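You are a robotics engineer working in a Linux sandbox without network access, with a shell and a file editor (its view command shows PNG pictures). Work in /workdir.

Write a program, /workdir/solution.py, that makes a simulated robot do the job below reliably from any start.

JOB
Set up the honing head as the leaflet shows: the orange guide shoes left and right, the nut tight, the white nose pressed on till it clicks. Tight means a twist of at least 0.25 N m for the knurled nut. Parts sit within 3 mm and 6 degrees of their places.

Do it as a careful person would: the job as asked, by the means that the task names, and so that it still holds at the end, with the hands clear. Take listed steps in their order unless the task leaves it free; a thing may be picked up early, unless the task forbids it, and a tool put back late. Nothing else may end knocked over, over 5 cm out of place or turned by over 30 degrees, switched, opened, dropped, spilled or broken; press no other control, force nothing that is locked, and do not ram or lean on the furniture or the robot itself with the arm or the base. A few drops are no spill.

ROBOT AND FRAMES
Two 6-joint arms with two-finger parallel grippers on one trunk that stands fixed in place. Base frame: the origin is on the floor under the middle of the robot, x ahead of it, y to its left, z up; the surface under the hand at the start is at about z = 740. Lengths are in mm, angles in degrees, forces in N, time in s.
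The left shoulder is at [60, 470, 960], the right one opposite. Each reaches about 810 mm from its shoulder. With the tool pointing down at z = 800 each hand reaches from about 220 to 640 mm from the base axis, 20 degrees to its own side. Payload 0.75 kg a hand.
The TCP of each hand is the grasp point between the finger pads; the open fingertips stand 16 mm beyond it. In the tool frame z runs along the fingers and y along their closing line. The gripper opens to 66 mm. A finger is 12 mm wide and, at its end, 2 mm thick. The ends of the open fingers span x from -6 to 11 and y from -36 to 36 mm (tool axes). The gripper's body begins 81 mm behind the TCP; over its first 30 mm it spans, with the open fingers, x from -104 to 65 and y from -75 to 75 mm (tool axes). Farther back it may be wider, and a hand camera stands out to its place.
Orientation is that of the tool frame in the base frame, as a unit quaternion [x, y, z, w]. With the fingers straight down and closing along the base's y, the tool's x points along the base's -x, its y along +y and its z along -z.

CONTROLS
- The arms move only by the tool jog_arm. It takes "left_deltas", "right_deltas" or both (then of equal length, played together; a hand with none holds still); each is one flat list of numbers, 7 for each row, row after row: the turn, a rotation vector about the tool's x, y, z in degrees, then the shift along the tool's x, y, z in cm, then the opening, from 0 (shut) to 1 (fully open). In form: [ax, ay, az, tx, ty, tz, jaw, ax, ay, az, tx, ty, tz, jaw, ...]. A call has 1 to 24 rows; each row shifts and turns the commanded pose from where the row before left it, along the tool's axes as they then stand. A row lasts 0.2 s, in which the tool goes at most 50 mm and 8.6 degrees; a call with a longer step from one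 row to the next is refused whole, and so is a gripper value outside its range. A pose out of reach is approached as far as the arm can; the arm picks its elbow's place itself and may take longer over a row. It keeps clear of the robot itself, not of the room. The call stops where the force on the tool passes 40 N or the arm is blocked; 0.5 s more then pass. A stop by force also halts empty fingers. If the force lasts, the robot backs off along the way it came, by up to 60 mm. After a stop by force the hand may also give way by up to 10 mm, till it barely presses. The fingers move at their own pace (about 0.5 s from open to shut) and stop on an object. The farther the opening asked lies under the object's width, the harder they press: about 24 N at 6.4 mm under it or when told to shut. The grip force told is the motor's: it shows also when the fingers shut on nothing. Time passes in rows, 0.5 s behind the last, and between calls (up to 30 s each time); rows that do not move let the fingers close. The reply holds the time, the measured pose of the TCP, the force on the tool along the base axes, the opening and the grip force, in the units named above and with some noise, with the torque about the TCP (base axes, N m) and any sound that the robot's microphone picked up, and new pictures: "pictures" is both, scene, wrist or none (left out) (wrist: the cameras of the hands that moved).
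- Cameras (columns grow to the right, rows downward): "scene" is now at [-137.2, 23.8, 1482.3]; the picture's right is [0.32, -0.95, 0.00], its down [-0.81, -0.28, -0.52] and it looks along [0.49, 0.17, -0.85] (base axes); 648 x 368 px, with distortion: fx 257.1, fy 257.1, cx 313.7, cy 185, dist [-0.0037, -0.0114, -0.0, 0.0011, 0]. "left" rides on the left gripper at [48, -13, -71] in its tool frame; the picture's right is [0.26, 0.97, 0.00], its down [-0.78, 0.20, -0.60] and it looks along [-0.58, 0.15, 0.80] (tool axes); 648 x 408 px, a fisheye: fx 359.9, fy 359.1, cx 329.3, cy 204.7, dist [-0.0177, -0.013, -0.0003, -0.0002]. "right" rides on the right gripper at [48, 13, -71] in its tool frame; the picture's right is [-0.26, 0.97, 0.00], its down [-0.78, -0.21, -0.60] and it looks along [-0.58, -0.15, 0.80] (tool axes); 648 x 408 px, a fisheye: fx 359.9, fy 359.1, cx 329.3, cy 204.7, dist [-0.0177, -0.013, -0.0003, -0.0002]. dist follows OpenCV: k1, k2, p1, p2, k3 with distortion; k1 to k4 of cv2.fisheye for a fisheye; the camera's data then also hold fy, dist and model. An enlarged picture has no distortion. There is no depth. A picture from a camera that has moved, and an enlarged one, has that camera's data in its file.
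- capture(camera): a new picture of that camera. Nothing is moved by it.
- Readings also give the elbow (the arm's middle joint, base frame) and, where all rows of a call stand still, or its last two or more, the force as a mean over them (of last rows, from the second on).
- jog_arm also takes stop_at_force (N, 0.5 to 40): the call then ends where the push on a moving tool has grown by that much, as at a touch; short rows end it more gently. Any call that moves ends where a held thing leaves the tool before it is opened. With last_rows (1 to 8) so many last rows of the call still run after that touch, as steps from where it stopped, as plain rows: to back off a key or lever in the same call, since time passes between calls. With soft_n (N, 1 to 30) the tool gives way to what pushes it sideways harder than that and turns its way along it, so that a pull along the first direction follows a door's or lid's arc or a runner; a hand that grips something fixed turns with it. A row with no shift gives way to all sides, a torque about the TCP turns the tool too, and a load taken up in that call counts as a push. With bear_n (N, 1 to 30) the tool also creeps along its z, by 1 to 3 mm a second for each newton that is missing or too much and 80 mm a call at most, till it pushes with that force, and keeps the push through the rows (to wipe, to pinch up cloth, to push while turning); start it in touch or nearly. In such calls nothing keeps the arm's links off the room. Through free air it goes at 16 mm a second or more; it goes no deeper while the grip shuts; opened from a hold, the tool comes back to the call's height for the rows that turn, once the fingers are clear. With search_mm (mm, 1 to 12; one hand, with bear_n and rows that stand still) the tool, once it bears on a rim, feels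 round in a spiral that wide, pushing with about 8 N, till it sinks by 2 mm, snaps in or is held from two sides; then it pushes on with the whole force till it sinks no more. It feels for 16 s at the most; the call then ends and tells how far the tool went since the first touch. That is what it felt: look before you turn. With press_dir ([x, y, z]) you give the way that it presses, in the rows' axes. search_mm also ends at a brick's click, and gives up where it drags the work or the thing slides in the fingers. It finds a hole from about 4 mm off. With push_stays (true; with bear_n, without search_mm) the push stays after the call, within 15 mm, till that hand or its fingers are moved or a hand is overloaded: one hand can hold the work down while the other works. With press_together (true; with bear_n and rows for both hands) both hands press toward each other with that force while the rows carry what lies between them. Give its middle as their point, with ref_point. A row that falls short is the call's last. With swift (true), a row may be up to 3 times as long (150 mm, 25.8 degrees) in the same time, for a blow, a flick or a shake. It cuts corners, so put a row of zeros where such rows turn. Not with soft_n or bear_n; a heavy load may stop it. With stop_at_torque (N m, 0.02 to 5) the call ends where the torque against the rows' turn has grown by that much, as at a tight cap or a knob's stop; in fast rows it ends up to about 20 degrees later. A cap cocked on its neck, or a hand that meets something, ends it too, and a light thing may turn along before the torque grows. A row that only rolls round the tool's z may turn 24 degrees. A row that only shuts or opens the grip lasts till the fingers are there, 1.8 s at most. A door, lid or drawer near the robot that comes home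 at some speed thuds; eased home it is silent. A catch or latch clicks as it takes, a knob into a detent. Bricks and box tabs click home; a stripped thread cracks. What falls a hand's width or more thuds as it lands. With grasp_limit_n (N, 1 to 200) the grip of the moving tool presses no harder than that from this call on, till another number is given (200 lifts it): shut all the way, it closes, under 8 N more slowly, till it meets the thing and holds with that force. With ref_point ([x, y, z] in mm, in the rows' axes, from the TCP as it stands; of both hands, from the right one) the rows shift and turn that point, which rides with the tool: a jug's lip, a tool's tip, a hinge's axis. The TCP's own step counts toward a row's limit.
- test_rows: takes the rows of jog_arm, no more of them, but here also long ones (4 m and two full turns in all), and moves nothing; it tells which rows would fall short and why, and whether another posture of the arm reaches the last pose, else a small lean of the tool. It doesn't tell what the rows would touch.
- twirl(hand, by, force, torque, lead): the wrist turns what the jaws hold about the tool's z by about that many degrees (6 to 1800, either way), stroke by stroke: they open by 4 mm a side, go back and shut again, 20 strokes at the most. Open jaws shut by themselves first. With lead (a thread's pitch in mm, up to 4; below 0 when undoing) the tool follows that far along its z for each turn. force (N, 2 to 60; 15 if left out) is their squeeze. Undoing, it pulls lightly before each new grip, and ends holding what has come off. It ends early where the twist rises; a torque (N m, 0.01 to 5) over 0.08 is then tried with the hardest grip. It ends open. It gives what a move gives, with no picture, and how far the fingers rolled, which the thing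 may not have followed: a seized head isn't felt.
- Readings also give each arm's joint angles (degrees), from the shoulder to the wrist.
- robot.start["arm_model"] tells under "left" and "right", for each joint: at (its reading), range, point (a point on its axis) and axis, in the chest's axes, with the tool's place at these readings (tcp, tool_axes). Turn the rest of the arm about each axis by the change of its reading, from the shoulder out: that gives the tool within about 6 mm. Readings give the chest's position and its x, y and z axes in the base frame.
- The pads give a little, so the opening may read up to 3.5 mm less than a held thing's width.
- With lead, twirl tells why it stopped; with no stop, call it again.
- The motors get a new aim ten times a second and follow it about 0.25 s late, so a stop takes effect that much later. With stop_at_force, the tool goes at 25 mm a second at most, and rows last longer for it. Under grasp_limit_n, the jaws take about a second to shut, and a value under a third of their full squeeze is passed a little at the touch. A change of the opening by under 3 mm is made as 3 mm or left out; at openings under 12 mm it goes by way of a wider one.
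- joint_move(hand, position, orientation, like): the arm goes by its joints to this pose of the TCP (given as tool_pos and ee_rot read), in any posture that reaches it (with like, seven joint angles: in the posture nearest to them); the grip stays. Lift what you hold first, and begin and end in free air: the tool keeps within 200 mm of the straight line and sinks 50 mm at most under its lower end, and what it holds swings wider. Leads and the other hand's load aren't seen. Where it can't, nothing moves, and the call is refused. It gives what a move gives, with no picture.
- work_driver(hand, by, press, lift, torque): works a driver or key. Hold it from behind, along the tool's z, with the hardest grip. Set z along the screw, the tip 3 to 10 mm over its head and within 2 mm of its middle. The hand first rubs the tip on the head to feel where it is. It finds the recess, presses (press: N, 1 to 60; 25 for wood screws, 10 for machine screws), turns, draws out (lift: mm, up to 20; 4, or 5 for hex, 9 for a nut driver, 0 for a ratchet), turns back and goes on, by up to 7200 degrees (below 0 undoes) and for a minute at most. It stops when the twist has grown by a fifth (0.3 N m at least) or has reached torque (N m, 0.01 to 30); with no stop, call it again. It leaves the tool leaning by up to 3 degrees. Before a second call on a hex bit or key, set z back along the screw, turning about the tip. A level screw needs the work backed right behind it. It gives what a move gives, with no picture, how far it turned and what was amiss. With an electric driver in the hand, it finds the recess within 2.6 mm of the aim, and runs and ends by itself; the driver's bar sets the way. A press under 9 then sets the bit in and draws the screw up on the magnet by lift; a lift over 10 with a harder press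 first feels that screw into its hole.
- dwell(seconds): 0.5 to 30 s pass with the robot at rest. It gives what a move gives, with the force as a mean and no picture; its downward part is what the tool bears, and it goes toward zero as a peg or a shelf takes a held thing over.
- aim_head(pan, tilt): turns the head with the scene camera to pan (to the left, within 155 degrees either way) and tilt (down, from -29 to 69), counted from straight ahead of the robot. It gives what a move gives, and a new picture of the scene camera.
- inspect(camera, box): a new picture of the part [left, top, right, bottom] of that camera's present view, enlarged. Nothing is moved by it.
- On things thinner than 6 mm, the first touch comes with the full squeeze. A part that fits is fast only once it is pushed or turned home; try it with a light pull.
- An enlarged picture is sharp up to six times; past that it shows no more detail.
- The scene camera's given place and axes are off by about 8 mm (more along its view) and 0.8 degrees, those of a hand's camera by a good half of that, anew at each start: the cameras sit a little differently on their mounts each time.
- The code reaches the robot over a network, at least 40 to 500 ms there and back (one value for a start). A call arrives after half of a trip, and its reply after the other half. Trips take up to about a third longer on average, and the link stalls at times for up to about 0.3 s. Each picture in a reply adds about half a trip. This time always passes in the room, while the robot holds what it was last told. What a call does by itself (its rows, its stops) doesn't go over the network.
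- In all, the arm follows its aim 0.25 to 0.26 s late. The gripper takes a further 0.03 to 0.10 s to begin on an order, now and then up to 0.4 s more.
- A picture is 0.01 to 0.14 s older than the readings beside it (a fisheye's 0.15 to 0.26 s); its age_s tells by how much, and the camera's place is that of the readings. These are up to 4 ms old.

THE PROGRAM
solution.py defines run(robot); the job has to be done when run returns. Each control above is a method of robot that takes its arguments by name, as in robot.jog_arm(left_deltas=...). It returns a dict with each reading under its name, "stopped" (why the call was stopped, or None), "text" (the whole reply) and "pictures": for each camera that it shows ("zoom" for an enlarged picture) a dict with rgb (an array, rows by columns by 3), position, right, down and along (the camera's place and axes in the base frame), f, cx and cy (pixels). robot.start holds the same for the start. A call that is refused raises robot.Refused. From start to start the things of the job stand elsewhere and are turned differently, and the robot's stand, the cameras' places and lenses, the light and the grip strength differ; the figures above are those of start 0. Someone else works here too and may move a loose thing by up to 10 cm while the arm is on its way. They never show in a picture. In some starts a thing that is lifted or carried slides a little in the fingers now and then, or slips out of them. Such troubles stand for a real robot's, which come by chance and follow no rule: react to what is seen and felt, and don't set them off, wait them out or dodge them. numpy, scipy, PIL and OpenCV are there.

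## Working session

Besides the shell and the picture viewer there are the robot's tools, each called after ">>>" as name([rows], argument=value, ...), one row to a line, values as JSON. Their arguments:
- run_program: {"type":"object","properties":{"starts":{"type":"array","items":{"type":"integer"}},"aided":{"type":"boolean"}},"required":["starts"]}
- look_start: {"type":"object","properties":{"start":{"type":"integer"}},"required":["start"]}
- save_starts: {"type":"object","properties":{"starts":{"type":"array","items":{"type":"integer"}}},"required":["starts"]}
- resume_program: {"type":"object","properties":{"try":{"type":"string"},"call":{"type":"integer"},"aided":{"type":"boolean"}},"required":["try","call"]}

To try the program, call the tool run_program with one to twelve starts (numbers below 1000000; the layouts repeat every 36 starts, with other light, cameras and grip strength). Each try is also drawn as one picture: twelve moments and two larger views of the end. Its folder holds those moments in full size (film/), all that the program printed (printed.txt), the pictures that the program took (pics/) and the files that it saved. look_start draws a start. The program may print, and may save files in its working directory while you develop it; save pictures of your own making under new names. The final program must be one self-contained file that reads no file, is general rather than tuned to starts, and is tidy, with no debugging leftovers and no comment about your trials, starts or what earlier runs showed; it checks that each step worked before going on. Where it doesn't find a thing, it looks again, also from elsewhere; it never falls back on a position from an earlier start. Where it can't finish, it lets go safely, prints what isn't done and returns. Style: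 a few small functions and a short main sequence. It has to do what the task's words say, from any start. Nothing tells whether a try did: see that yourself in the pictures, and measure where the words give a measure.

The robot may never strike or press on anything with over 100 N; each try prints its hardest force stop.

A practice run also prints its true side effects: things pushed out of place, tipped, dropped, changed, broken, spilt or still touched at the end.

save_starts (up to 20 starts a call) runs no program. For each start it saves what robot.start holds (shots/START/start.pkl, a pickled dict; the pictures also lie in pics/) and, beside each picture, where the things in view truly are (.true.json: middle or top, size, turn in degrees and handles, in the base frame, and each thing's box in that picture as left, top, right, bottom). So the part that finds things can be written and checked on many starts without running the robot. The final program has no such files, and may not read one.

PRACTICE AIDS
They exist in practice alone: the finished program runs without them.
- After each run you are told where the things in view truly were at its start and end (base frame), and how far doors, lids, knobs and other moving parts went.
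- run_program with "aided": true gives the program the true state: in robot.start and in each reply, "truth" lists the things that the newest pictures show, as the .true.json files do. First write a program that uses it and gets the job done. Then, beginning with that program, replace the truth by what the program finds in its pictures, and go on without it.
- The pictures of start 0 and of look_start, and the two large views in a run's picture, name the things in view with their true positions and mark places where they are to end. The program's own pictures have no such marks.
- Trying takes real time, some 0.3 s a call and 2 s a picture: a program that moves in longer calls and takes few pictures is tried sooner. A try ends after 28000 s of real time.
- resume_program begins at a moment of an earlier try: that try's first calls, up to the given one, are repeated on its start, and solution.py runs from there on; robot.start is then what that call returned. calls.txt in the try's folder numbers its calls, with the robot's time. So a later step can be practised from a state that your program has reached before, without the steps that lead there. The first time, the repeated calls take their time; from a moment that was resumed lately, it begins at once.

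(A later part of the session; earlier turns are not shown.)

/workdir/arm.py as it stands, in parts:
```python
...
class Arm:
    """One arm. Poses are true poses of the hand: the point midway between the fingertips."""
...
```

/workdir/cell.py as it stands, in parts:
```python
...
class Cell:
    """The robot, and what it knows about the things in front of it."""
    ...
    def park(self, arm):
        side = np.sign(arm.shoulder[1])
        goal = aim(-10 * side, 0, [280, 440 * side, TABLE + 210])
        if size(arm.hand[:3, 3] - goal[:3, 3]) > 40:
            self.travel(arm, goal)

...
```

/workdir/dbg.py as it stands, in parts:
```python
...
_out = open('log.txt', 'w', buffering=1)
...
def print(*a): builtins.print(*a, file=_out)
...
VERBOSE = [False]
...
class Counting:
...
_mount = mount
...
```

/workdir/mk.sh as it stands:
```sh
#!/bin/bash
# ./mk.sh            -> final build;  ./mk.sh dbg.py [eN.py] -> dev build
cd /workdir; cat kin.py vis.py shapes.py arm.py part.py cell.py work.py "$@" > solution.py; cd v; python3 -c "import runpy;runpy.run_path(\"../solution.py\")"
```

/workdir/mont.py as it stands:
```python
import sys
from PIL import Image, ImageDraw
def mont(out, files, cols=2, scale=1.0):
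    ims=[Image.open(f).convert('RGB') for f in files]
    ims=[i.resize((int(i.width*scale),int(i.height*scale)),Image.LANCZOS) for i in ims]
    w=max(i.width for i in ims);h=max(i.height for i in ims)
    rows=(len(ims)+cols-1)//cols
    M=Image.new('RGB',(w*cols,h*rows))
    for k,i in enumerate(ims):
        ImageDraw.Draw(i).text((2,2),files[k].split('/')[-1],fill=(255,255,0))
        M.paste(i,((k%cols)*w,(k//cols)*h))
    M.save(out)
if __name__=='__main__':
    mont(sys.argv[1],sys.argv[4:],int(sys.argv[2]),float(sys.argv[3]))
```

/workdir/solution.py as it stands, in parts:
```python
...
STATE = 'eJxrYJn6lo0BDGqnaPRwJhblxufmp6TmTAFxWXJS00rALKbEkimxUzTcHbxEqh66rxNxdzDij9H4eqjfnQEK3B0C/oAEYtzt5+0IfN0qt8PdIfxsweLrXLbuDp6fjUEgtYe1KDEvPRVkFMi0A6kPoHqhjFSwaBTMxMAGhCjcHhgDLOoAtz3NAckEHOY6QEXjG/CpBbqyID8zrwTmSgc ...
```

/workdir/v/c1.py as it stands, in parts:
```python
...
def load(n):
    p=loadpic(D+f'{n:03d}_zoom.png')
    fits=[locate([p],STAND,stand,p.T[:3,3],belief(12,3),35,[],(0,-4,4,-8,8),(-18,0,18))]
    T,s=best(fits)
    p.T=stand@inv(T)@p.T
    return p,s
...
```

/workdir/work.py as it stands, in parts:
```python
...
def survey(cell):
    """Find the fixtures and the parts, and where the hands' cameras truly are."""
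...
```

View /workdir/runs/042_start63/film.png

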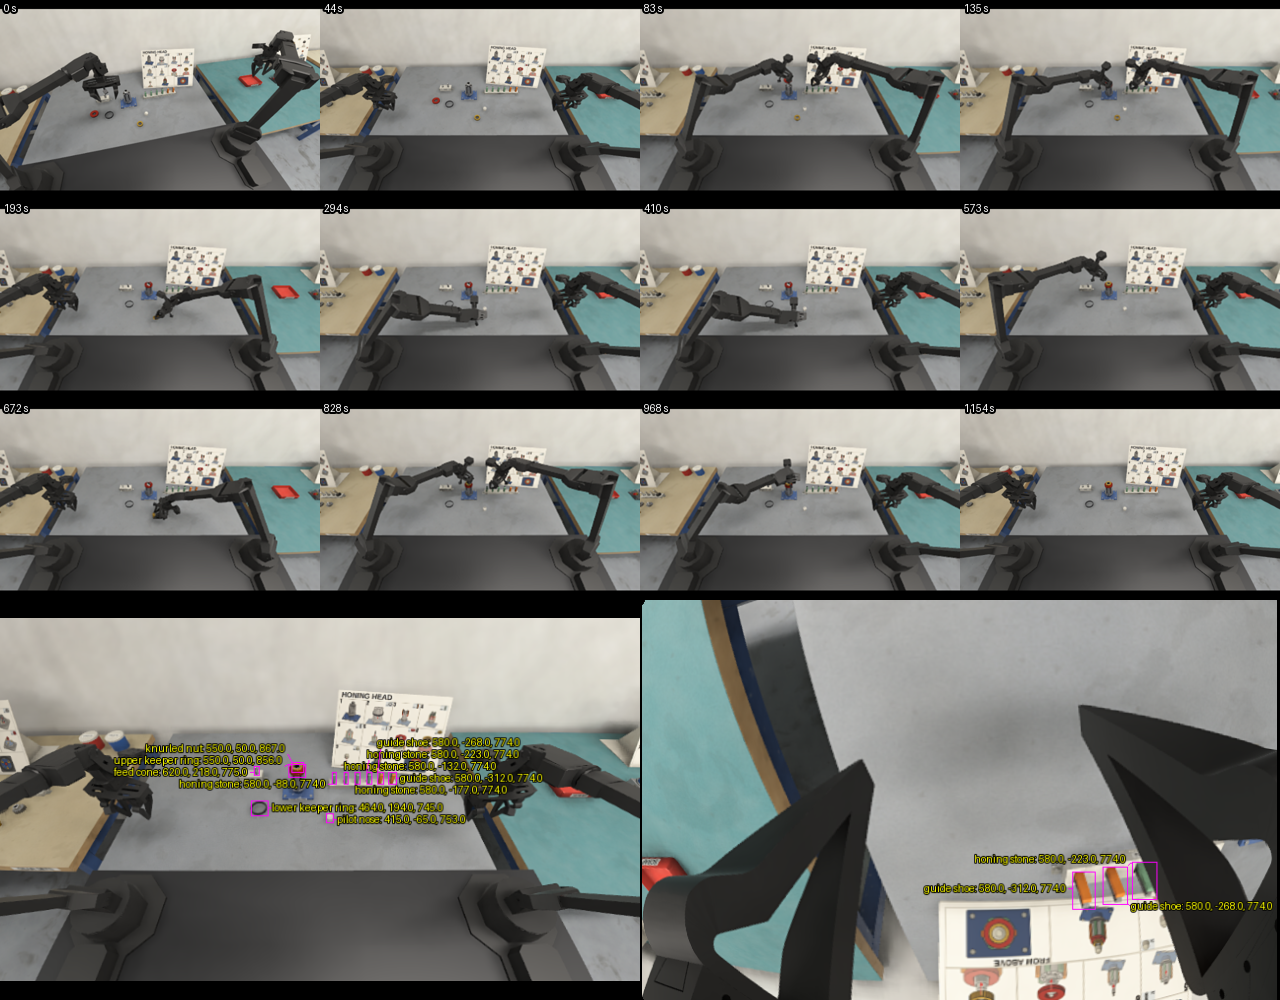

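>>> save_starts(starts=[35])

```text
shots/35: start.pkl, pics/000_scene.true.json, pics/000_right.true.json, pics/000_left.true.json
```

```bash
cd /workdir && ./mk.sh && mkdir -p old/r43 && cp solution.py kin.py vis.py shapes.py arm.py part.py cell.py work.py old/r43/ && diff old/r39/solution.py solution.py; awk 'length>120' solution.py | wc -l
cat > e34.py <<'E'


class TimeUp(BaseException): pass
LIMIT = time.time() + 17 * 60
_jog2 = Arm.jog
def jog2(self, *a, **k):
    if time.time() > LIMIT: raise TimeUp()
    return _jog2(self, *a, **k)
Arm.jog = jog2
def run(robot):
    import base64, zlib
    VERBOSE[0] = True
    robot = Counting(robot)
    now = robot.dwell(seconds=1)
    pics = {s: robot.capture(camera=s)['pictures'][s] for s in ('left', 'right')}
    robot.start = {**now, **pickle.loads(zlib.decompress(base64.b64decode(STATE))), 'pictures': pics}
    cell = Cell(robot)
    try:
        survey(cell)
        for k in (1, 7, 8, 11):
            _mount(cell, cell.parts[k]); print('MOUNTED', cell.parts[k].name, time.ctime())
        cell.park(cell.left); cell.park(cell.right)
    except TimeUp:
        print('TIME UP')
    except Exception:
        print('CRASH', traceback.format_exc())
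    finally:
        _out.flush()
E
python3 - <<'E'
import pickle,zlib,base64
s=pickle.load(open('/workdir/shots/35/start.pkl','rb'))
open('/workdir/e34.py','a').write("\nSTATE = %r\n"%base64.b64encode(zlib.compress(pickle.dumps({k:s[k] for k in('arm_model','chest position')}))).decode())
E
./mk.sh dbg.py e34.py
python3 mont.py v/ends.png 6 0.4 $(for k in 56 57 58 59 60 61 62 32 33 34 35; do ls runs/040_start$k/pics | grep zoom.png | sort -n | tail -2 | sed "s|^|runs/040_start$k/pics/|"; done)
```

```text
880a881
>         self.sided = shape in (CONE, NOSE)  # whether one knows which of its ends has to go up
882c883
<         self.seated = False
---
>         self.seated = self.engaged = False
890a892,894
>     def flipped(self, T):
>         return T @ shift(z=self.shape.height) @ np.diag([1, -1, -1, 1])
> 
892,894c896,897
<         """The poses that look the same as T, the more upright first."""
<         flipped = T @ shift(z=self.shape.height) @ np.diag([1, -1, -1, 1])
<         return [T] if self.shape in (CONE, NOSE) else sorted([T, flipped], key=lean)
---
>         """The poses that are as good as T, the more upright first."""
>         return [T] if self.sided else sorted([T, self.flipped(T)], key=lean)
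1599a1603,1626
> def put_on(cell, part):
>     """Fetch a part and bring it home."""
>     fetch(cell, part)
>     cell.left.heard.clear()
>     thread(cell, part)
>     let_down(cell, part)
>     if part.shape is not SPRING and not drive_home(cell, part):
>         raise Trouble(f"the {part.name} isn't home")
> 
> 
> def engage(cell, nut):
>     """A nut that lies on the ring before any turn has slid past its thread: put it on again, the other way up."""
>     for _ in range(3):
>         if nut.engaged or nut.pose[2, 3] - TABLE > (RING_TOP + THREAD_TOP) / 2:
>             nut.engaged = True
>             return
>         print("The nut has slid past its thread and is turned over.")
>         pick(cell, cell.left, nut, inv(nut.pose) @ cell.beside(BEARING, 0, 32, RING_TOP + 6))
>         set_down(cell, cell.left, nut)
>         nut.pose, nut.sided = nut.flipped(nut.pose), True
>         put_on(cell, nut)
>     raise Trouble("the nut doesn't take its thread")
> 
> 
1641,1646c1668
<                 fetch(cell, part)
<                 cell.left.heard.clear()
<                 thread(cell, part)
<                 let_down(cell, part)
<                 if part.shape is not SPRING and not drive_home(cell, part):
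<                     raise Trouble(f"the {part.name} isn't home")
---
>                 put_on(cell, part)
1647a1670
>                 engage(cell, part)
0
```

View /workdir/v/ends.png

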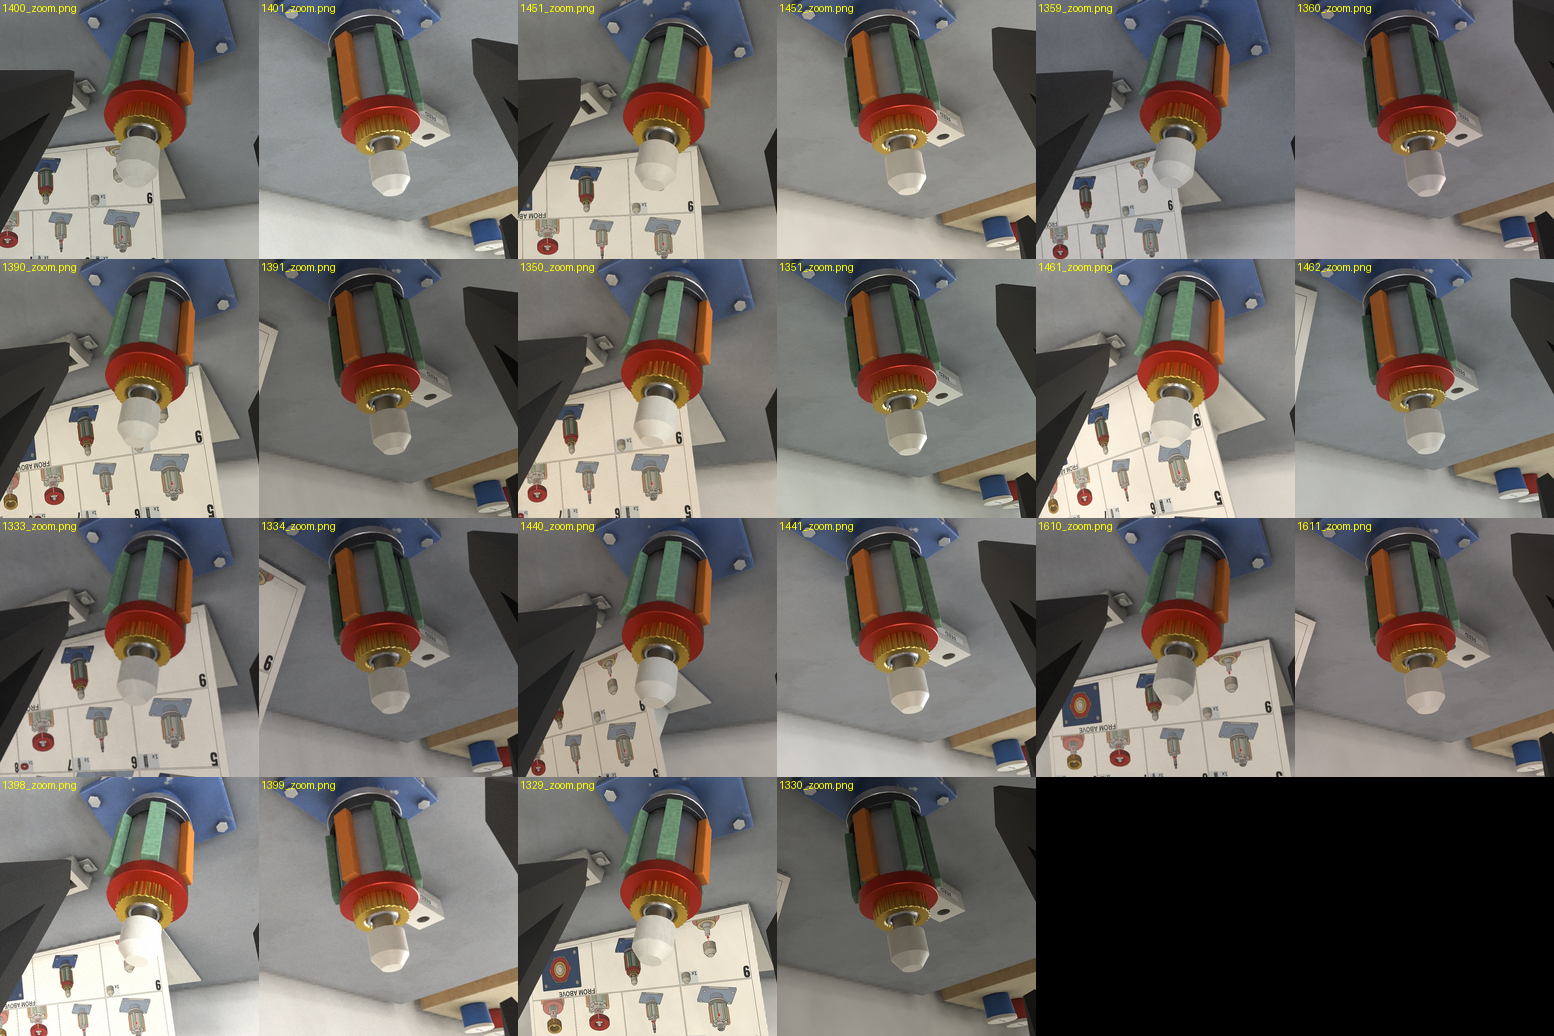

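```bash
cd /workdir && ./mk.sh && md5sum solution.py old/r43/solution.py && ls runs | sed 's/.*start//' | sort -n | uniq | tr '\n' ' '
```

```text
3d0997f415726144a6a33f94f70adad9  solution.py
3d0997f415726144a6a33f94f70adad9  old/r43/solution.py
0 1 2 3 4 5 6 7 8 9 10 11 12 13 14 15 16 17 18 19 20 21 22 23 24 25 26 27 28 29 30 31 32 33 34 35 36 37 38 39 40 41 42 43 44 45 46 47 48 49 50 51 52 53 54 55 56 57 58 59 60 61 62 63 72 73 74 75 76 77 78 79 80 81 82 83 84 85 86 87 88 89 90 91 92 93 
```

>>> run_program(starts=[64,66,68,70,108,111,114,117,120,123])

```text
start 64: the program ran to its end; ended at 2081 s after 1248 calls; force stops 0; side effects: none; picture: runs/044_start64/film.png
truly, at the start (base frame, mm): lower keeper ring middle [476.0, 194.0, 745.0], turned -109.0 degrees; honing stone middle [580.0, -88.0, 774.0], turned -180.0 degrees; honing stone middle [580.0, -132.0, 774.0], turned -180.0 degrees; honing stone middle [580.0, -177.0, 774.0], turned -180.0 degrees; honing stone middle [580.0, -223.0, 774.0], turned -180.0 degrees; guide shoe middle [580.0, -268.0, 774.0], turned -180.0 degrees; guide shoe middle [580.0, -312.0, 774.0], turned -180.0 degrees; return spring middle [620.0, 262.0, 767.0], turned -90.0 degrees; feed cone middle [620.0, 218.0, 775.0], turned -90.0 degrees; upper keeper ring middle [440.0, 297.0, 745.0], turned -125.0 degrees; knurled nut middle [466.0, -98.0, 746.0], turned -60.0 degrees; pilot nose middle [339.0, -113.0, 753.0], turned -101.0 degrees
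truly, at the end (base frame, mm): lower keeper ring middle [550.0, 50.0, 785.0], turned -68.0 degrees; honing stone middle [570.0, 38.0, 820.0], turned -31.0 degrees; honing stone middle [529.0, 62.0, 820.0], turned 149.0 degrees; honing stone middle [529.0, 38.0, 820.0], turned -149.0 degrees; guide shoe middle [550.0, 26.0, 820.0], turned -91.0 degrees; guide shoe middle [550.0, 74.0, 820.0], turned 91.0 degrees; return spring middle [549.0, 50.0, 813.0], turned -108.0 degrees; feed cone middle [550.0, 50.0, 867.0], turned -82.0 degrees; upper keeper ring middle [549.0, 50.0, 856.0], turned -84.0 degrees; knurled nut middle [550.0, 50.0, 867.0], turned -98.0 degrees; pilot nose middle [550.0, 50.0, 897.0], turned -108.0 degrees
At the nose: the nose isn't where it was.
The honing head is set up.

start 66: the program ran to its end; ended at 2270 s after 1402 calls; force stops 0; side effects: none; picture: runs/044_start66/film.png
truly, at the start (base frame, mm): lower keeper ring middle [455.0, 201.0, 745.0], turned -102.0 degrees; honing stone middle [580.0, -88.0, 774.0], turned 180.0 degrees; honing stone middle [580.0, -133.0, 774.0], turned 180.0 degrees; honing stone middle [580.0, -178.0, 774.0], turned 180.0 degrees; honing stone middle [580.0, -223.0, 774.0], turned 180.0 degrees; guide shoe middle [580.0, -268.0, 774.0], turned 180.0 degrees; guide shoe middle [580.0, -313.0, 774.0], turned 180.0 degrees; return spring middle [620.0, 262.0, 767.0], turned -90.0 degrees; feed cone middle [620.0, 218.0, 775.0], turned -90.0 degrees; upper keeper ring middle [467.0, 303.0, 745.0], turned -122.0 degrees; knurled nut middle [352.0, -19.0, 746.0], turned -115.0 degrees; pilot nose middle [540.0, -214.0, 753.0], turned -102.0 degrees
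truly, at the end (base frame, mm): lower keeper ring middle [550.0, 50.0, 785.0], turned -65.0 degrees; honing stone middle [530.0, 62.0, 820.0], turned 150.0 degrees; honing stone middle [571.0, 38.0, 820.0], turned -30.0 degrees; honing stone middle [530.0, 38.0, 820.0], turned -151.0 degrees; guide shoe middle [550.0, 26.0, 820.0], turned -90.0 degrees; guide shoe middle [550.0, 74.0, 820.0], turned 90.0 degrees; return spring middle [550.0, 50.0, 813.0], turned -108.0 degrees; feed cone middle [550.0, 50.0, 867.0], turned -81.0 degrees; upper keeper ring middle [551.0, 50.0, 856.0], turned -174.0 degrees; knurled nut middle [550.0, 50.0, 867.0], turned -152.0 degrees; pilot nose middle [550.0, 50.0, 897.0], turned -108.0 degrees
At the stone: stopped in row 4 (right hand): the held thing left the tool; the commanded pose is now the measured one.
At the red ring: the red ring isn't where it was.
The honing head is set up.

start 68: the program ran to its end; ended at 2061 s after 1395 calls; force stops 0; side effects: none; picture: runs/044_start68/film.png
truly, at the start (base frame, mm): lower keeper ring middle [364.0, 167.0, 745.0], turned -94.0 degrees; honing stone middle [580.0, -88.0, 774.0], turned 180.0 degrees; honing stone middle [580.0, -133.0, 774.0], turned 180.0 degrees; honing stone middle [580.0, -178.0, 774.0], turned 180.0 degrees; honing stone middle [580.0, -223.0, 774.0], turned 180.0 degrees; guide shoe middle [580.0, -268.0, 774.0], turned 180.0 degrees; guide shoe middle [580.0, -313.0, 774.0], turned 180.0 degrees; return spring middle [620.0, 262.0, 767.0], turned -90.0 degrees; feed cone middle [620.0, 218.0, 775.0], turned -90.0 degrees; upper keeper ring middle [524.0, 210.0, 745.0], turned -114.0 degrees; knurled nut middle [456.0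, -56.0, 746.0], turned -75.0 degrees; pilot nose middle [399.0, -175.0, 753.0], turned -95.0 degrees
truly, at the end (base frame, mm): lower keeper ring middle [550.0, 50.0, 785.0], turned -135.0 degrees; honing stone middle [571.0, 38.0, 820.0], turned -30.0 degrees; honing stone middle [530.0, 38.0, 820.0], turned -150.0 degrees; honing stone middle [529.0, 62.0, 820.0], turned 150.0 degrees; guide shoe middle [550.0, 74.0, 820.0], turned 90.0 degrees; guide shoe middle [550.0, 26.0, 820.0], turned -89.0 degrees; return spring middle [550.0, 50.0, 813.0], turned -98.0 degrees; feed cone middle [550.0, 50.0, 867.0], turned -81.0 degrees; upper keeper ring middle [550.0, 50.0, 856.0], turned -83.0 degrees; knurled nut middle [550.0, 50.0, 867.0], turned -88.0 degrees; pilot nose middle [550.0, 50.0, 897.0], turned 164.0 degrees
At the guide shoe: stopped in row 7 (left hand): the held thing left the tool; the commanded pose is now the measured one.
At the nut: stopped in row 5 (left hand): the held thing left the tool; the commanded pose is now the measured one.
The honing head is set up.

start 70: the program ran to its end; ended at 1793 s after 1230 calls; force stops 0; side effects: none; picture: runs/044_start70/film.png
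truly, at the start (base frame, mm): lower keeper ring middle [459.0, 111.0, 745.0], turned -93.0 degrees; honing stone middle [580.0, -88.0, 774.0], turned 180.0 degrees; honing stone middle [580.0, -133.0, 774.0], turned 180.0 degrees; honing stone middle [580.0, -178.0, 774.0], turned 180.0 degrees; honing stone middle [580.0, -223.0, 774.0], turned 180.0 degrees; guide shoe middle [580.0, -268.0, 774.0], turned 180.0 degrees; guide shoe middle [580.0, -313.0, 774.0], turned 180.0 degrees; return spring middle [620.0, 262.0, 767.0], turned -90.0 degrees; feed cone middle [620.0, 218.0, 775.0], turned -90.0 degrees; upper keeper ring middle [384.0, 203.0, 745.0], turned -111.0 degrees; knurled nut middle [435.0, 29.0, 746.0], turned -77.0 degrees; pilot nose middle [490.0, -107.0, 753.0], turned -87.0 degrees
truly, at the end (base frame, mm): lower keeper ring middle [550.0, 50.0, 785.0], turned -138.0 degrees; honing stone middle [529.0, 62.0, 820.0], turned 150.0 degrees; honing stone middle [570.0, 38.0, 820.0], turned -30.0 degrees; honing stone middle [529.0, 38.0, 820.0], turned -150.0 degrees; guide shoe middle [550.0, 74.0, 820.0], turned 90.0 degrees; guide shoe middle [550.0, 26.0, 820.0], turned -90.0 degrees; return spring middle [549.0, 50.0, 813.0], turned -98.0 degrees; feed cone middle [550.0, 50.0, 867.0], turned -81.0 degrees; upper keeper ring middle [551.0, 50.0, 856.0], turned -51.0 degrees; knurled nut middle [550.0, 50.0, 867.0], turned -124.0 degrees; pilot nose middle [550.0, 50.0, 897.0], turned -96.0 degrees
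The honing head is set up.

start 108: the program ran to its end; ended at 1968 s after 923 calls; force stops 1, the hardest at 40 N; side effects: none; picture: runs/044_start108/film.png
truly, at the start (base frame, mm): lower keeper ring middle [451.0, 143.0, 745.0], turned -109.0 degrees; honing stone middle [580.0, -88.0, 774.0], turned 180.0 degrees; honing stone middle [580.0, -133.0, 774.0], turned 180.0 degrees; honing stone middle [580.0, -178.0, 774.0], turned 180.0 degrees; honing stone middle [580.0, -223.0, 774.0], turned 180.0 degrees; guide shoe middle [580.0, -268.0, 774.0], turned 180.0 degrees; guide shoe middle [580.0, -313.0, 774.0], turned 180.0 degrees; return spring middle [620.0, 262.0, 767.0], turned -90.0 degrees; feed cone middle [620.0, 218.0, 775.0], turned -90.0 degrees; upper keeper ring middle [488.0, 294.0, 745.0], turned -80.0 degrees; knurled nut middle [513.0, -113.0, 746.0], turned -67.0 degrees; pilot nose middle [461.0, -196.0, 753.0], turned -75.0 degrees
truly, at the end (base frame, mm): lower keeper ring middle [550.0, 50.0, 785.0], turned -161.0 degrees; honing stone middle [580.0, -88.0, 774.0], turned 180.0 degrees; honing stone middle [580.0, -133.0, 774.0], turned 177.0 degrees; honing stone middle [655.0, -221.0, 770.0], turned 2.0 degrees; guide shoe middle [550.0, 74.0, 820.0], turned 90.0 degrees; guide shoe middle [550.0, 27.0, 820.0], turned -89.0 degrees; return spring middle [620.0, 262.0, 767.0], turned -90.0 degrees; feed cone middle [620.0, 218.0, 775.0], turned -90.0 degrees; upper keeper ring middle [488.0, 294.0, 745.0], turned -80.0 degrees; knurled nut middle [513.0, -113.0, 746.0], turned -67.0 degrees; pilot nose middle [461.0, -196.0, 753.0], turned -75.0 degrees
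At the black ring: the black ring isn't home.
At the stone: stopped in row 4 (right hand): the held thing left the tool; the commanded pose is now the measured one.
At the stone: the stone isn't where it was.
At the stone: the stone isn't where it was.
At the stone: the stone isn't where it was.
At the stone: the stone isn't where it was.
At the stone: the stone isn't where it was.
At the stone: the stone isn't where it was.
At the stone: the stone isn't where it was.
At the stone: the stone isn't where it was.
At the stone: the stone isn't where it was.
At the stone: the stone isn't where it was.
At the stone: the stone isn't where it was.
At the stone: the stone isn't where it was.
At the stone: the stone isn't where it was.
At the stone: the fingers missed the stone.
At the stone: stopped in row 4 (right hand): the force on the tool passed its limit at 40 N (the readings are from after the stop); the commanded pose is now the measured one.
Giving up: the stone can't be put in its place.
Not fitted: stone, stone, stone, spring, feed cone, red ring, nut, nose

start 111: the program ran to its end; ended at 1989 s after 1221 calls; force stops 0; side effects: none; picture: runs/044_start111/film.png
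truly, at the start (base frame, mm): lower keeper ring middle [546.0, 192.0, 745.0], turned -122.0 degrees; honing stone middle [580.0, -88.0, 774.0], turned 180.0 degrees; honing stone middle [580.0, -133.0, 774.0], turned 180.0 degrees; honing stone middle [580.0, -178.0, 774.0], turned 180.0 degrees; honing stone middle [580.0, -223.0, 774.0], turned 180.0 degrees; guide shoe middle [580.0, -268.0, 774.0], turned 180.0 degrees; guide shoe middle [580.0, -313.0, 774.0], turned 180.0 degrees; return spring middle [620.0, 262.0, 767.0], turned -90.0 degrees; feed cone middle [620.0, 218.0, 775.0], turned -90.0 degrees; upper keeper ring middle [423.0, 218.0, 745.0], turned -77.0 degrees; knurled nut middle [418.0, 13.0, 746.0], turned -89.0 degrees; pilot nose middle [420.0, -183.0, 753.0], turned -93.0 degrees
truly, at the end (base frame, mm): lower keeper ring middle [550.0, 49.0, 785.0], turned -171.0 degrees; honing stone middle [530.0, 62.0, 820.0], turned 148.0 degrees; honing stone middle [530.0, 38.0, 820.0], turned -150.0 degrees; honing stone middle [571.0, 38.0, 820.0], turned -30.0 degrees; guide shoe middle [550.0, 74.0, 820.0], turned 91.0 degrees; guide shoe middle [550.0, 27.0, 820.0], turned -91.0 degrees; return spring middle [550.0, 50.0, 813.0], turned -102.0 degrees; feed cone middle [550.0, 50.0, 867.0], turned -80.0 degrees; upper keeper ring middle [550.0, 50.0, 856.0], turned -23.0 degrees; knurled nut middle [550.0, 50.0, 867.0], turned -128.0 degrees; pilot nose middle [550.0, 50.0, 897.0], turned 170.0 degrees
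The honing head is set up.

start 114: the program ran to its end; ended at 2078 s after 1425 calls; force stops 0; side effects: none; picture: runs/044_start114/film.png
truly, at the start (base frame, mm): lower keeper ring middle [420.0, 196.0, 745.0], turned -82.0 degrees; honing stone middle [580.0, -88.0, 774.0], turned 180.0 degrees; honing stone middle [580.0, -133.0, 774.0], turned 180.0 degrees; honing stone middle [580.0, -178.0, 774.0], turned 180.0 degrees; honing stone middle [580.0, -223.0, 774.0], turned 180.0 degrees; guide shoe middle [580.0, -268.0, 774.0], turned 180.0 degrees; guide shoe middle [580.0, -313.0, 774.0], turned 180.0 degrees; return spring middle [620.0, 262.0, 767.0], turned -90.0 degrees; feed cone middle [620.0, 218.0, 775.0], turned -90.0 degrees; upper keeper ring middle [453.0, 304.0, 745.0], turned -85.0 degrees; knurled nut middle [394.0, 20.0, 746.0], turned -89.0 degrees; pilot nose middle [370.0, -149.0, 753.0], turned -88.0 degrees
truly, at the end (base frame, mm): lower keeper ring middle [550.0, 50.0, 785.0], turned -39.0 degrees; honing stone middle [571.0, 38.0, 820.0], turned -30.0 degrees; honing stone middle [529.0, 38.0, 820.0], turned -150.0 degrees; honing stone middle [529.0, 62.0, 820.0], turned 150.0 degrees; guide shoe middle [550.0, 26.0, 820.0], turned -90.0 degrees; guide shoe middle [550.0, 74.0, 820.0], turned 91.0 degrees; return spring middle [549.0, 50.0, 813.0], turned -103.0 degrees; feed cone middle [550.0, 50.0, 867.0], turned -78.0 degrees; upper keeper ring middle [551.0, 50.0, 856.0], turned -41.0 degrees; knurled nut middle [550.0, 50.0, 867.0], turned -148.0 degrees; pilot nose middle [550.0, 50.0, 897.0], turned -100.0 degrees
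At the nut: the nut isn't where it was.
The honing head is set up.

start 117: the program ran to its end; ended at 1292 s after 619 calls; force stops 0; side effects: none; picture: runs/044_start117/film.png
truly, at the start (base frame, mm): lower keeper ring middle [396.0, 163.0, 745.0], turned -123.0 degrees; honing stone middle [580.0, -88.0, 774.0], turned -180.0 degrees; honing stone middle [580.0, -132.0, 774.0], turned -180.0 degrees; honing stone middle [580.0, -177.0, 774.0], turned -180.0 degrees; honing stone middle [580.0, -223.0, 774.0], turned -180.0 degrees; guide shoe middle [580.0, -268.0, 774.0], turned -180.0 degrees; guide shoe middle [580.0, -312.0, 774.0], turned -180.0 degrees; return spring middle [620.0, 262.0, 767.0], turned -90.0 degrees; feed cone middle [620.0, 218.0, 775.0], turned -90.0 degrees; upper keeper ring middle [387.0, 297.0, 745.0], turned -88.0 degrees; knurled nut middle [367.0, -32.0, 746.0], turned -80.0 degrees; pilot nose middle [500.0, -76.0, 753.0], turned -92.0 degrees
truly, at the end (base frame, mm): lower keeper ring middle [550.0, 50.0, 785.0], turned -161.0 degrees; honing stone middle [580.0, -132.0, 774.0], turned -180.0 degrees; honing stone middle [629.0, -216.0, 746.0], turned -120.0 degrees; honing stone middle [580.0, -223.0, 774.0], turned -180.0 degrees; guide shoe middle [550.0, 26.0, 820.0], turned -90.0 degrees; guide shoe middle [550.0, 74.0, 820.0], turned 90.0 degrees; return spring middle [620.0, 262.0, 767.0], turned -90.0 degrees; feed cone middle [620.0, 218.0, 775.0], turned -90.0 degrees; upper keeper ring middle [387.0, 297.0, 745.0], turned -88.0 degrees; knurled nut middle [367.0, -32.0, 746.0], turned -80.0 degrees; pilot nose middle [500.0, -76.0, 753.0], turned -92.0 degrees
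At the stone: stopped in row 4 (right hand): the held thing left the tool; the commanded pose is now the measured one.
At the stone: the hands can't get at the stone.
At the stone: the hands can't get at the stone.
At the stone: the hands can't get at the stone.
At the stone: the hands can't get at the stone.
At the stone: the hands can't get at the stone.
At the stone: the hands can't get at the stone.
At the stone: the hands can't get at the stone.
At the stone: the hands can't get at the stone.
At the stone: the hands can't get at the stone.
At the stone: the hands can't get at the stone.
At the stone: the hands can't get at the stone.
At the stone: the hands can't get at the stone.
At the stone: the hands can't get at the stone.
Giving up: the stone can't be put in its place.
Not fitted: stone, stone, stone, spring, feed cone, red ring, nut, nose

start 120: the program ran to its end; ended at 2133 s after 1409 calls; force stops 0; side effects: none; picture: runs/044_start120/film.png
truly, at the start (base frame, mm): lower keeper ring middle [450.0, 141.0, 745.0], turned -69.0 degrees; honing stone middle [580.0, -88.0, 774.0], turned 180.0 degrees; honing stone middle [580.0, -133.0, 774.0], turned 180.0 degrees; honing stone middle [580.0, -178.0, 774.0], turned 180.0 degrees; honing stone middle [580.0, -223.0, 774.0], turned 180.0 degrees; guide shoe middle [580.0, -268.0, 774.0], turned 180.0 degrees; guide shoe middle [580.0, -313.0, 774.0], turned 180.0 degrees; return spring middle [620.0, 262.0, 767.0], turned -90.0 degrees; feed cone middle [620.0, 218.0, 775.0], turned -90.0 degrees; upper keeper ring middle [368.0, 220.0, 745.0], turned -90.0 degrees; knurled nut middle [451.0, -45.0, 746.0], turned -105.0 degrees; pilot nose middle [472.0, -178.0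, 753.0], turned -55.0 degrees
truly, at the end (base frame, mm): lower keeper ring middle [550.0, 50.0, 785.0], turned -49.0 degrees; honing stone middle [530.0, 61.0, 820.0], turned 149.0 degrees; honing stone middle [529.0, 38.0, 820.0], turned -151.0 degrees; honing stone middle [570.0, 38.0, 820.0], turned -30.0 degrees; guide shoe middle [550.0, 73.0, 820.0], turned 90.0 degrees; guide shoe middle [550.0, 26.0, 820.0], turned -90.0 degrees; return spring middle [549.0, 50.0, 813.0], turned -95.0 degrees; feed cone middle [550.0, 50.0, 867.0], turned -82.0 degrees; upper keeper ring middle [551.0, 50.0, 856.0], turned -113.0 degrees; knurled nut middle [550.0, 50.0, 867.0], turned -131.0 degrees; pilot nose middle [550.0, 50.0, 897.0], turned -61.0 degrees
At the black ring: the black ring isn't where it was.
At the red ring: stopped in row 10 (left hand): the held thing left the tool; the commanded pose is now the measured one.
The honing head is set up.

start 123: the program ran to its end; ended at 1915 s after 1272 calls; force stops 0; side effects: none; picture: runs/044_start123/film.png
truly, at the start (base frame, mm): lower keeper ring middle [494.0, 195.0, 745.0], turned -77.0 degrees; honing stone middle [580.0, -88.0, 774.0], turned 180.0 degrees; honing stone middle [580.0, -133.0, 774.0], turned 180.0 degrees; honing stone middle [580.0, -178.0, 774.0], turned 180.0 degrees; honing stone middle [580.0, -223.0, 774.0], turned 180.0 degrees; guide shoe middle [580.0, -268.0, 774.0], turned 180.0 degrees; guide shoe middle [580.0, -313.0, 774.0], turned 180.0 degrees; return spring middle [620.0, 262.0, 767.0], turned -90.0 degrees; feed cone middle [620.0, 218.0, 775.0], turned -90.0 degrees; upper keeper ring middle [546.0, 325.0, 745.0], turned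 -103.0 degrees; knurled nut middle [372.0, -23.0, 746.0], turned -62.0 degrees; pilot nose middle [461.0, -106.0, 753.0], turned -83.0 degrees
truly, at the end (base frame, mm): lower keeper ring middle [550.0, 50.0, 785.0], turned -43.0 degrees; honing stone middle [530.0, 62.0, 820.0], turned 150.0 degrees; honing stone middle [530.0, 39.0, 820.0], turned -150.0 degrees; honing stone middle [571.0, 38.0, 820.0], turned -29.0 degrees; guide shoe middle [550.0, 73.0, 820.0], turned 90.0 degrees; guide shoe middle [550.0, 26.0, 820.0], turned -90.0 degrees; return spring middle [549.0, 50.0, 813.0], turned -81.0 degrees; feed cone middle [550.0, 50.0, 867.0], turned -81.0 degrees; upper keeper ring middle [550.0, 50.0, 856.0], turned -78.0 degrees; knurled nut middle [550.0, 50.0, 867.0], turned -97.0 degrees; pilot nose middle [550.0, 50.0, 897.0], turned -89.0 degrees
At the stone: stopped in row 4 (right hand): the held thing left the tool; the commanded pose is now the measured one.
The honing head is set up.
```

```bash
cd /workdir && md5sum solution.py runs/044_start64/solution.py && python3 mont.py v/ends.png 6 0.35 $(for k in 64 66 68 70 111 114 120 123; do ls runs/044_start$k/pics | grep zoom.png | sort -n | tail -2 | sed "s|^|runs/044_start$k/pics/|"; done) && python3 mont.py v/fails.png 4 0.55 $(for k in 108 117; do ls runs/044_start$k/pics | grep zoom.png | sort -n | tail -8 | sed "s|^|runs/044_start$k/pics/|"; done)
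```

```text
3d0997f415726144a6a33f94f70adad9  solution.py
3d0997f415726144a6a33f94f70adad9  runs/044_start64/solution.py
```

View /workdir/v/fails.png

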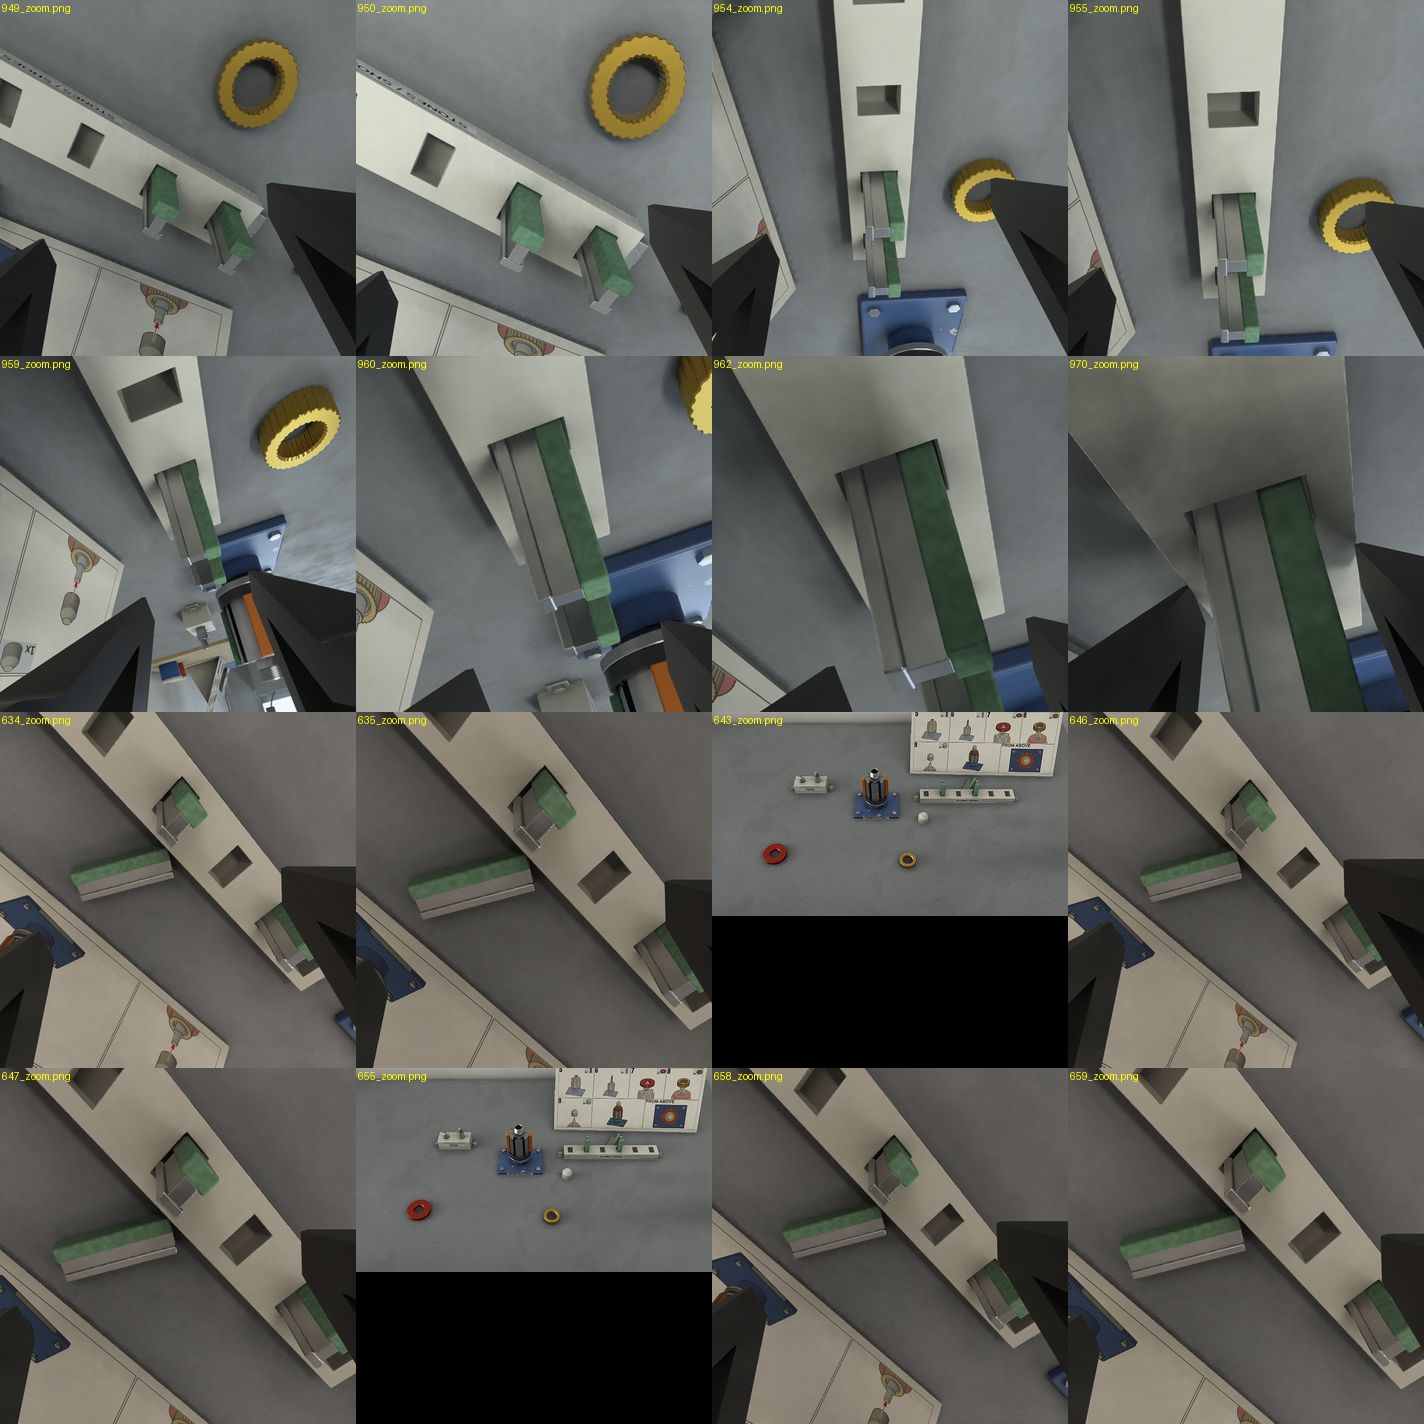

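View /workdir/v/ends.png

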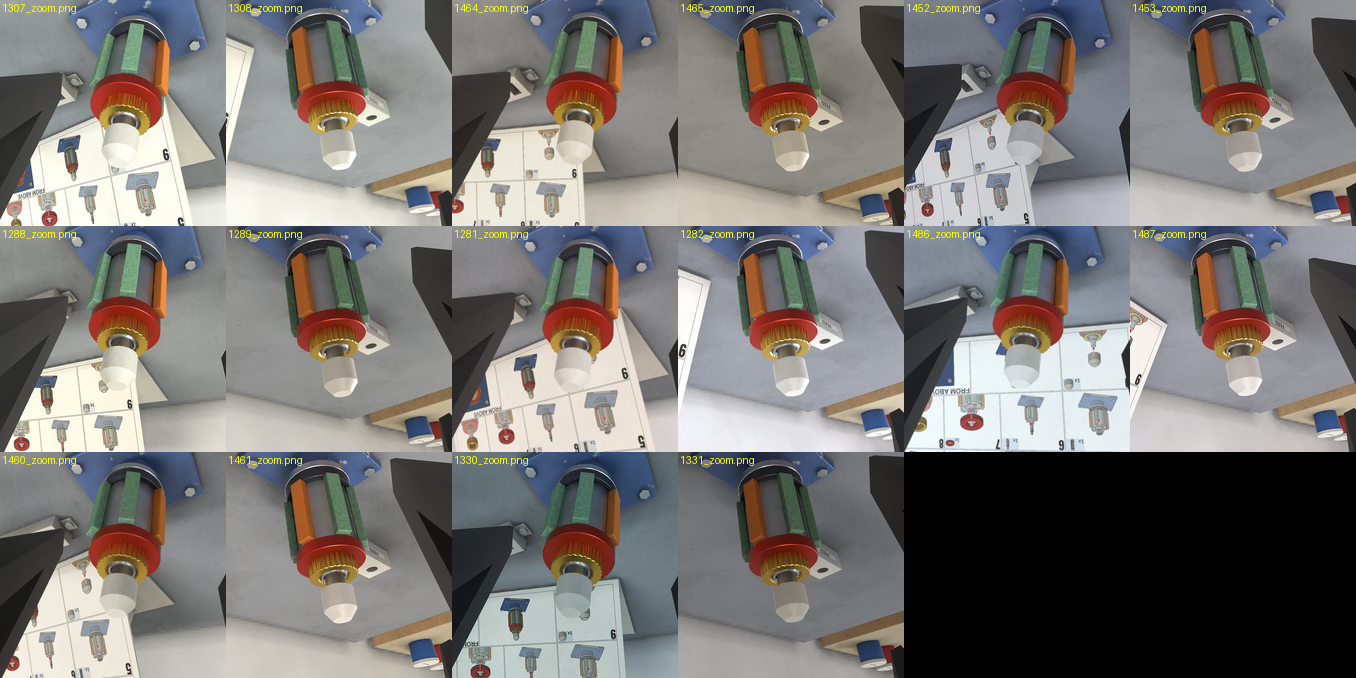

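View /workdir/runs/044_start108/film.png

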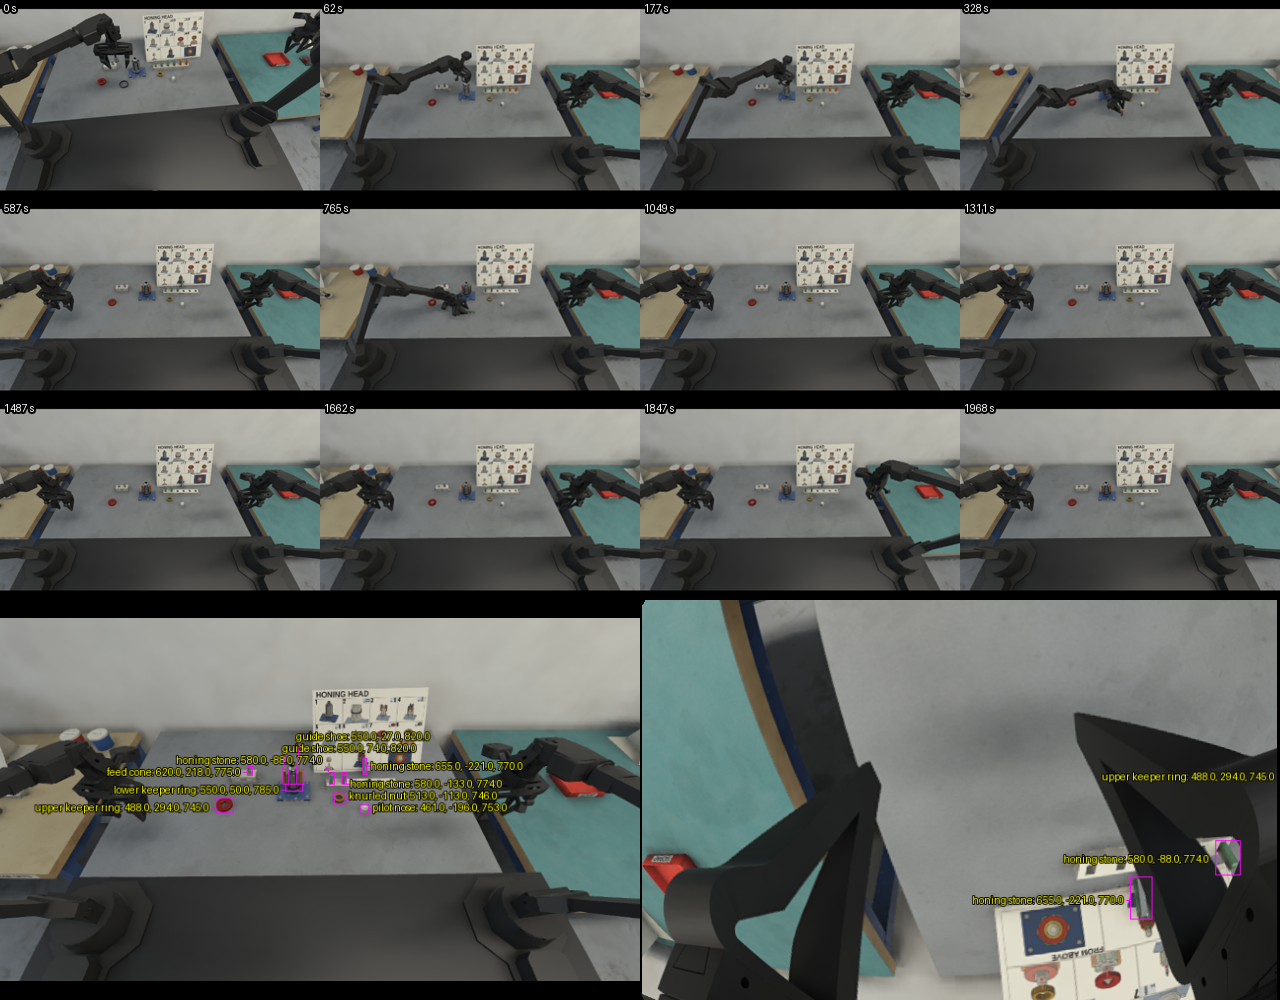

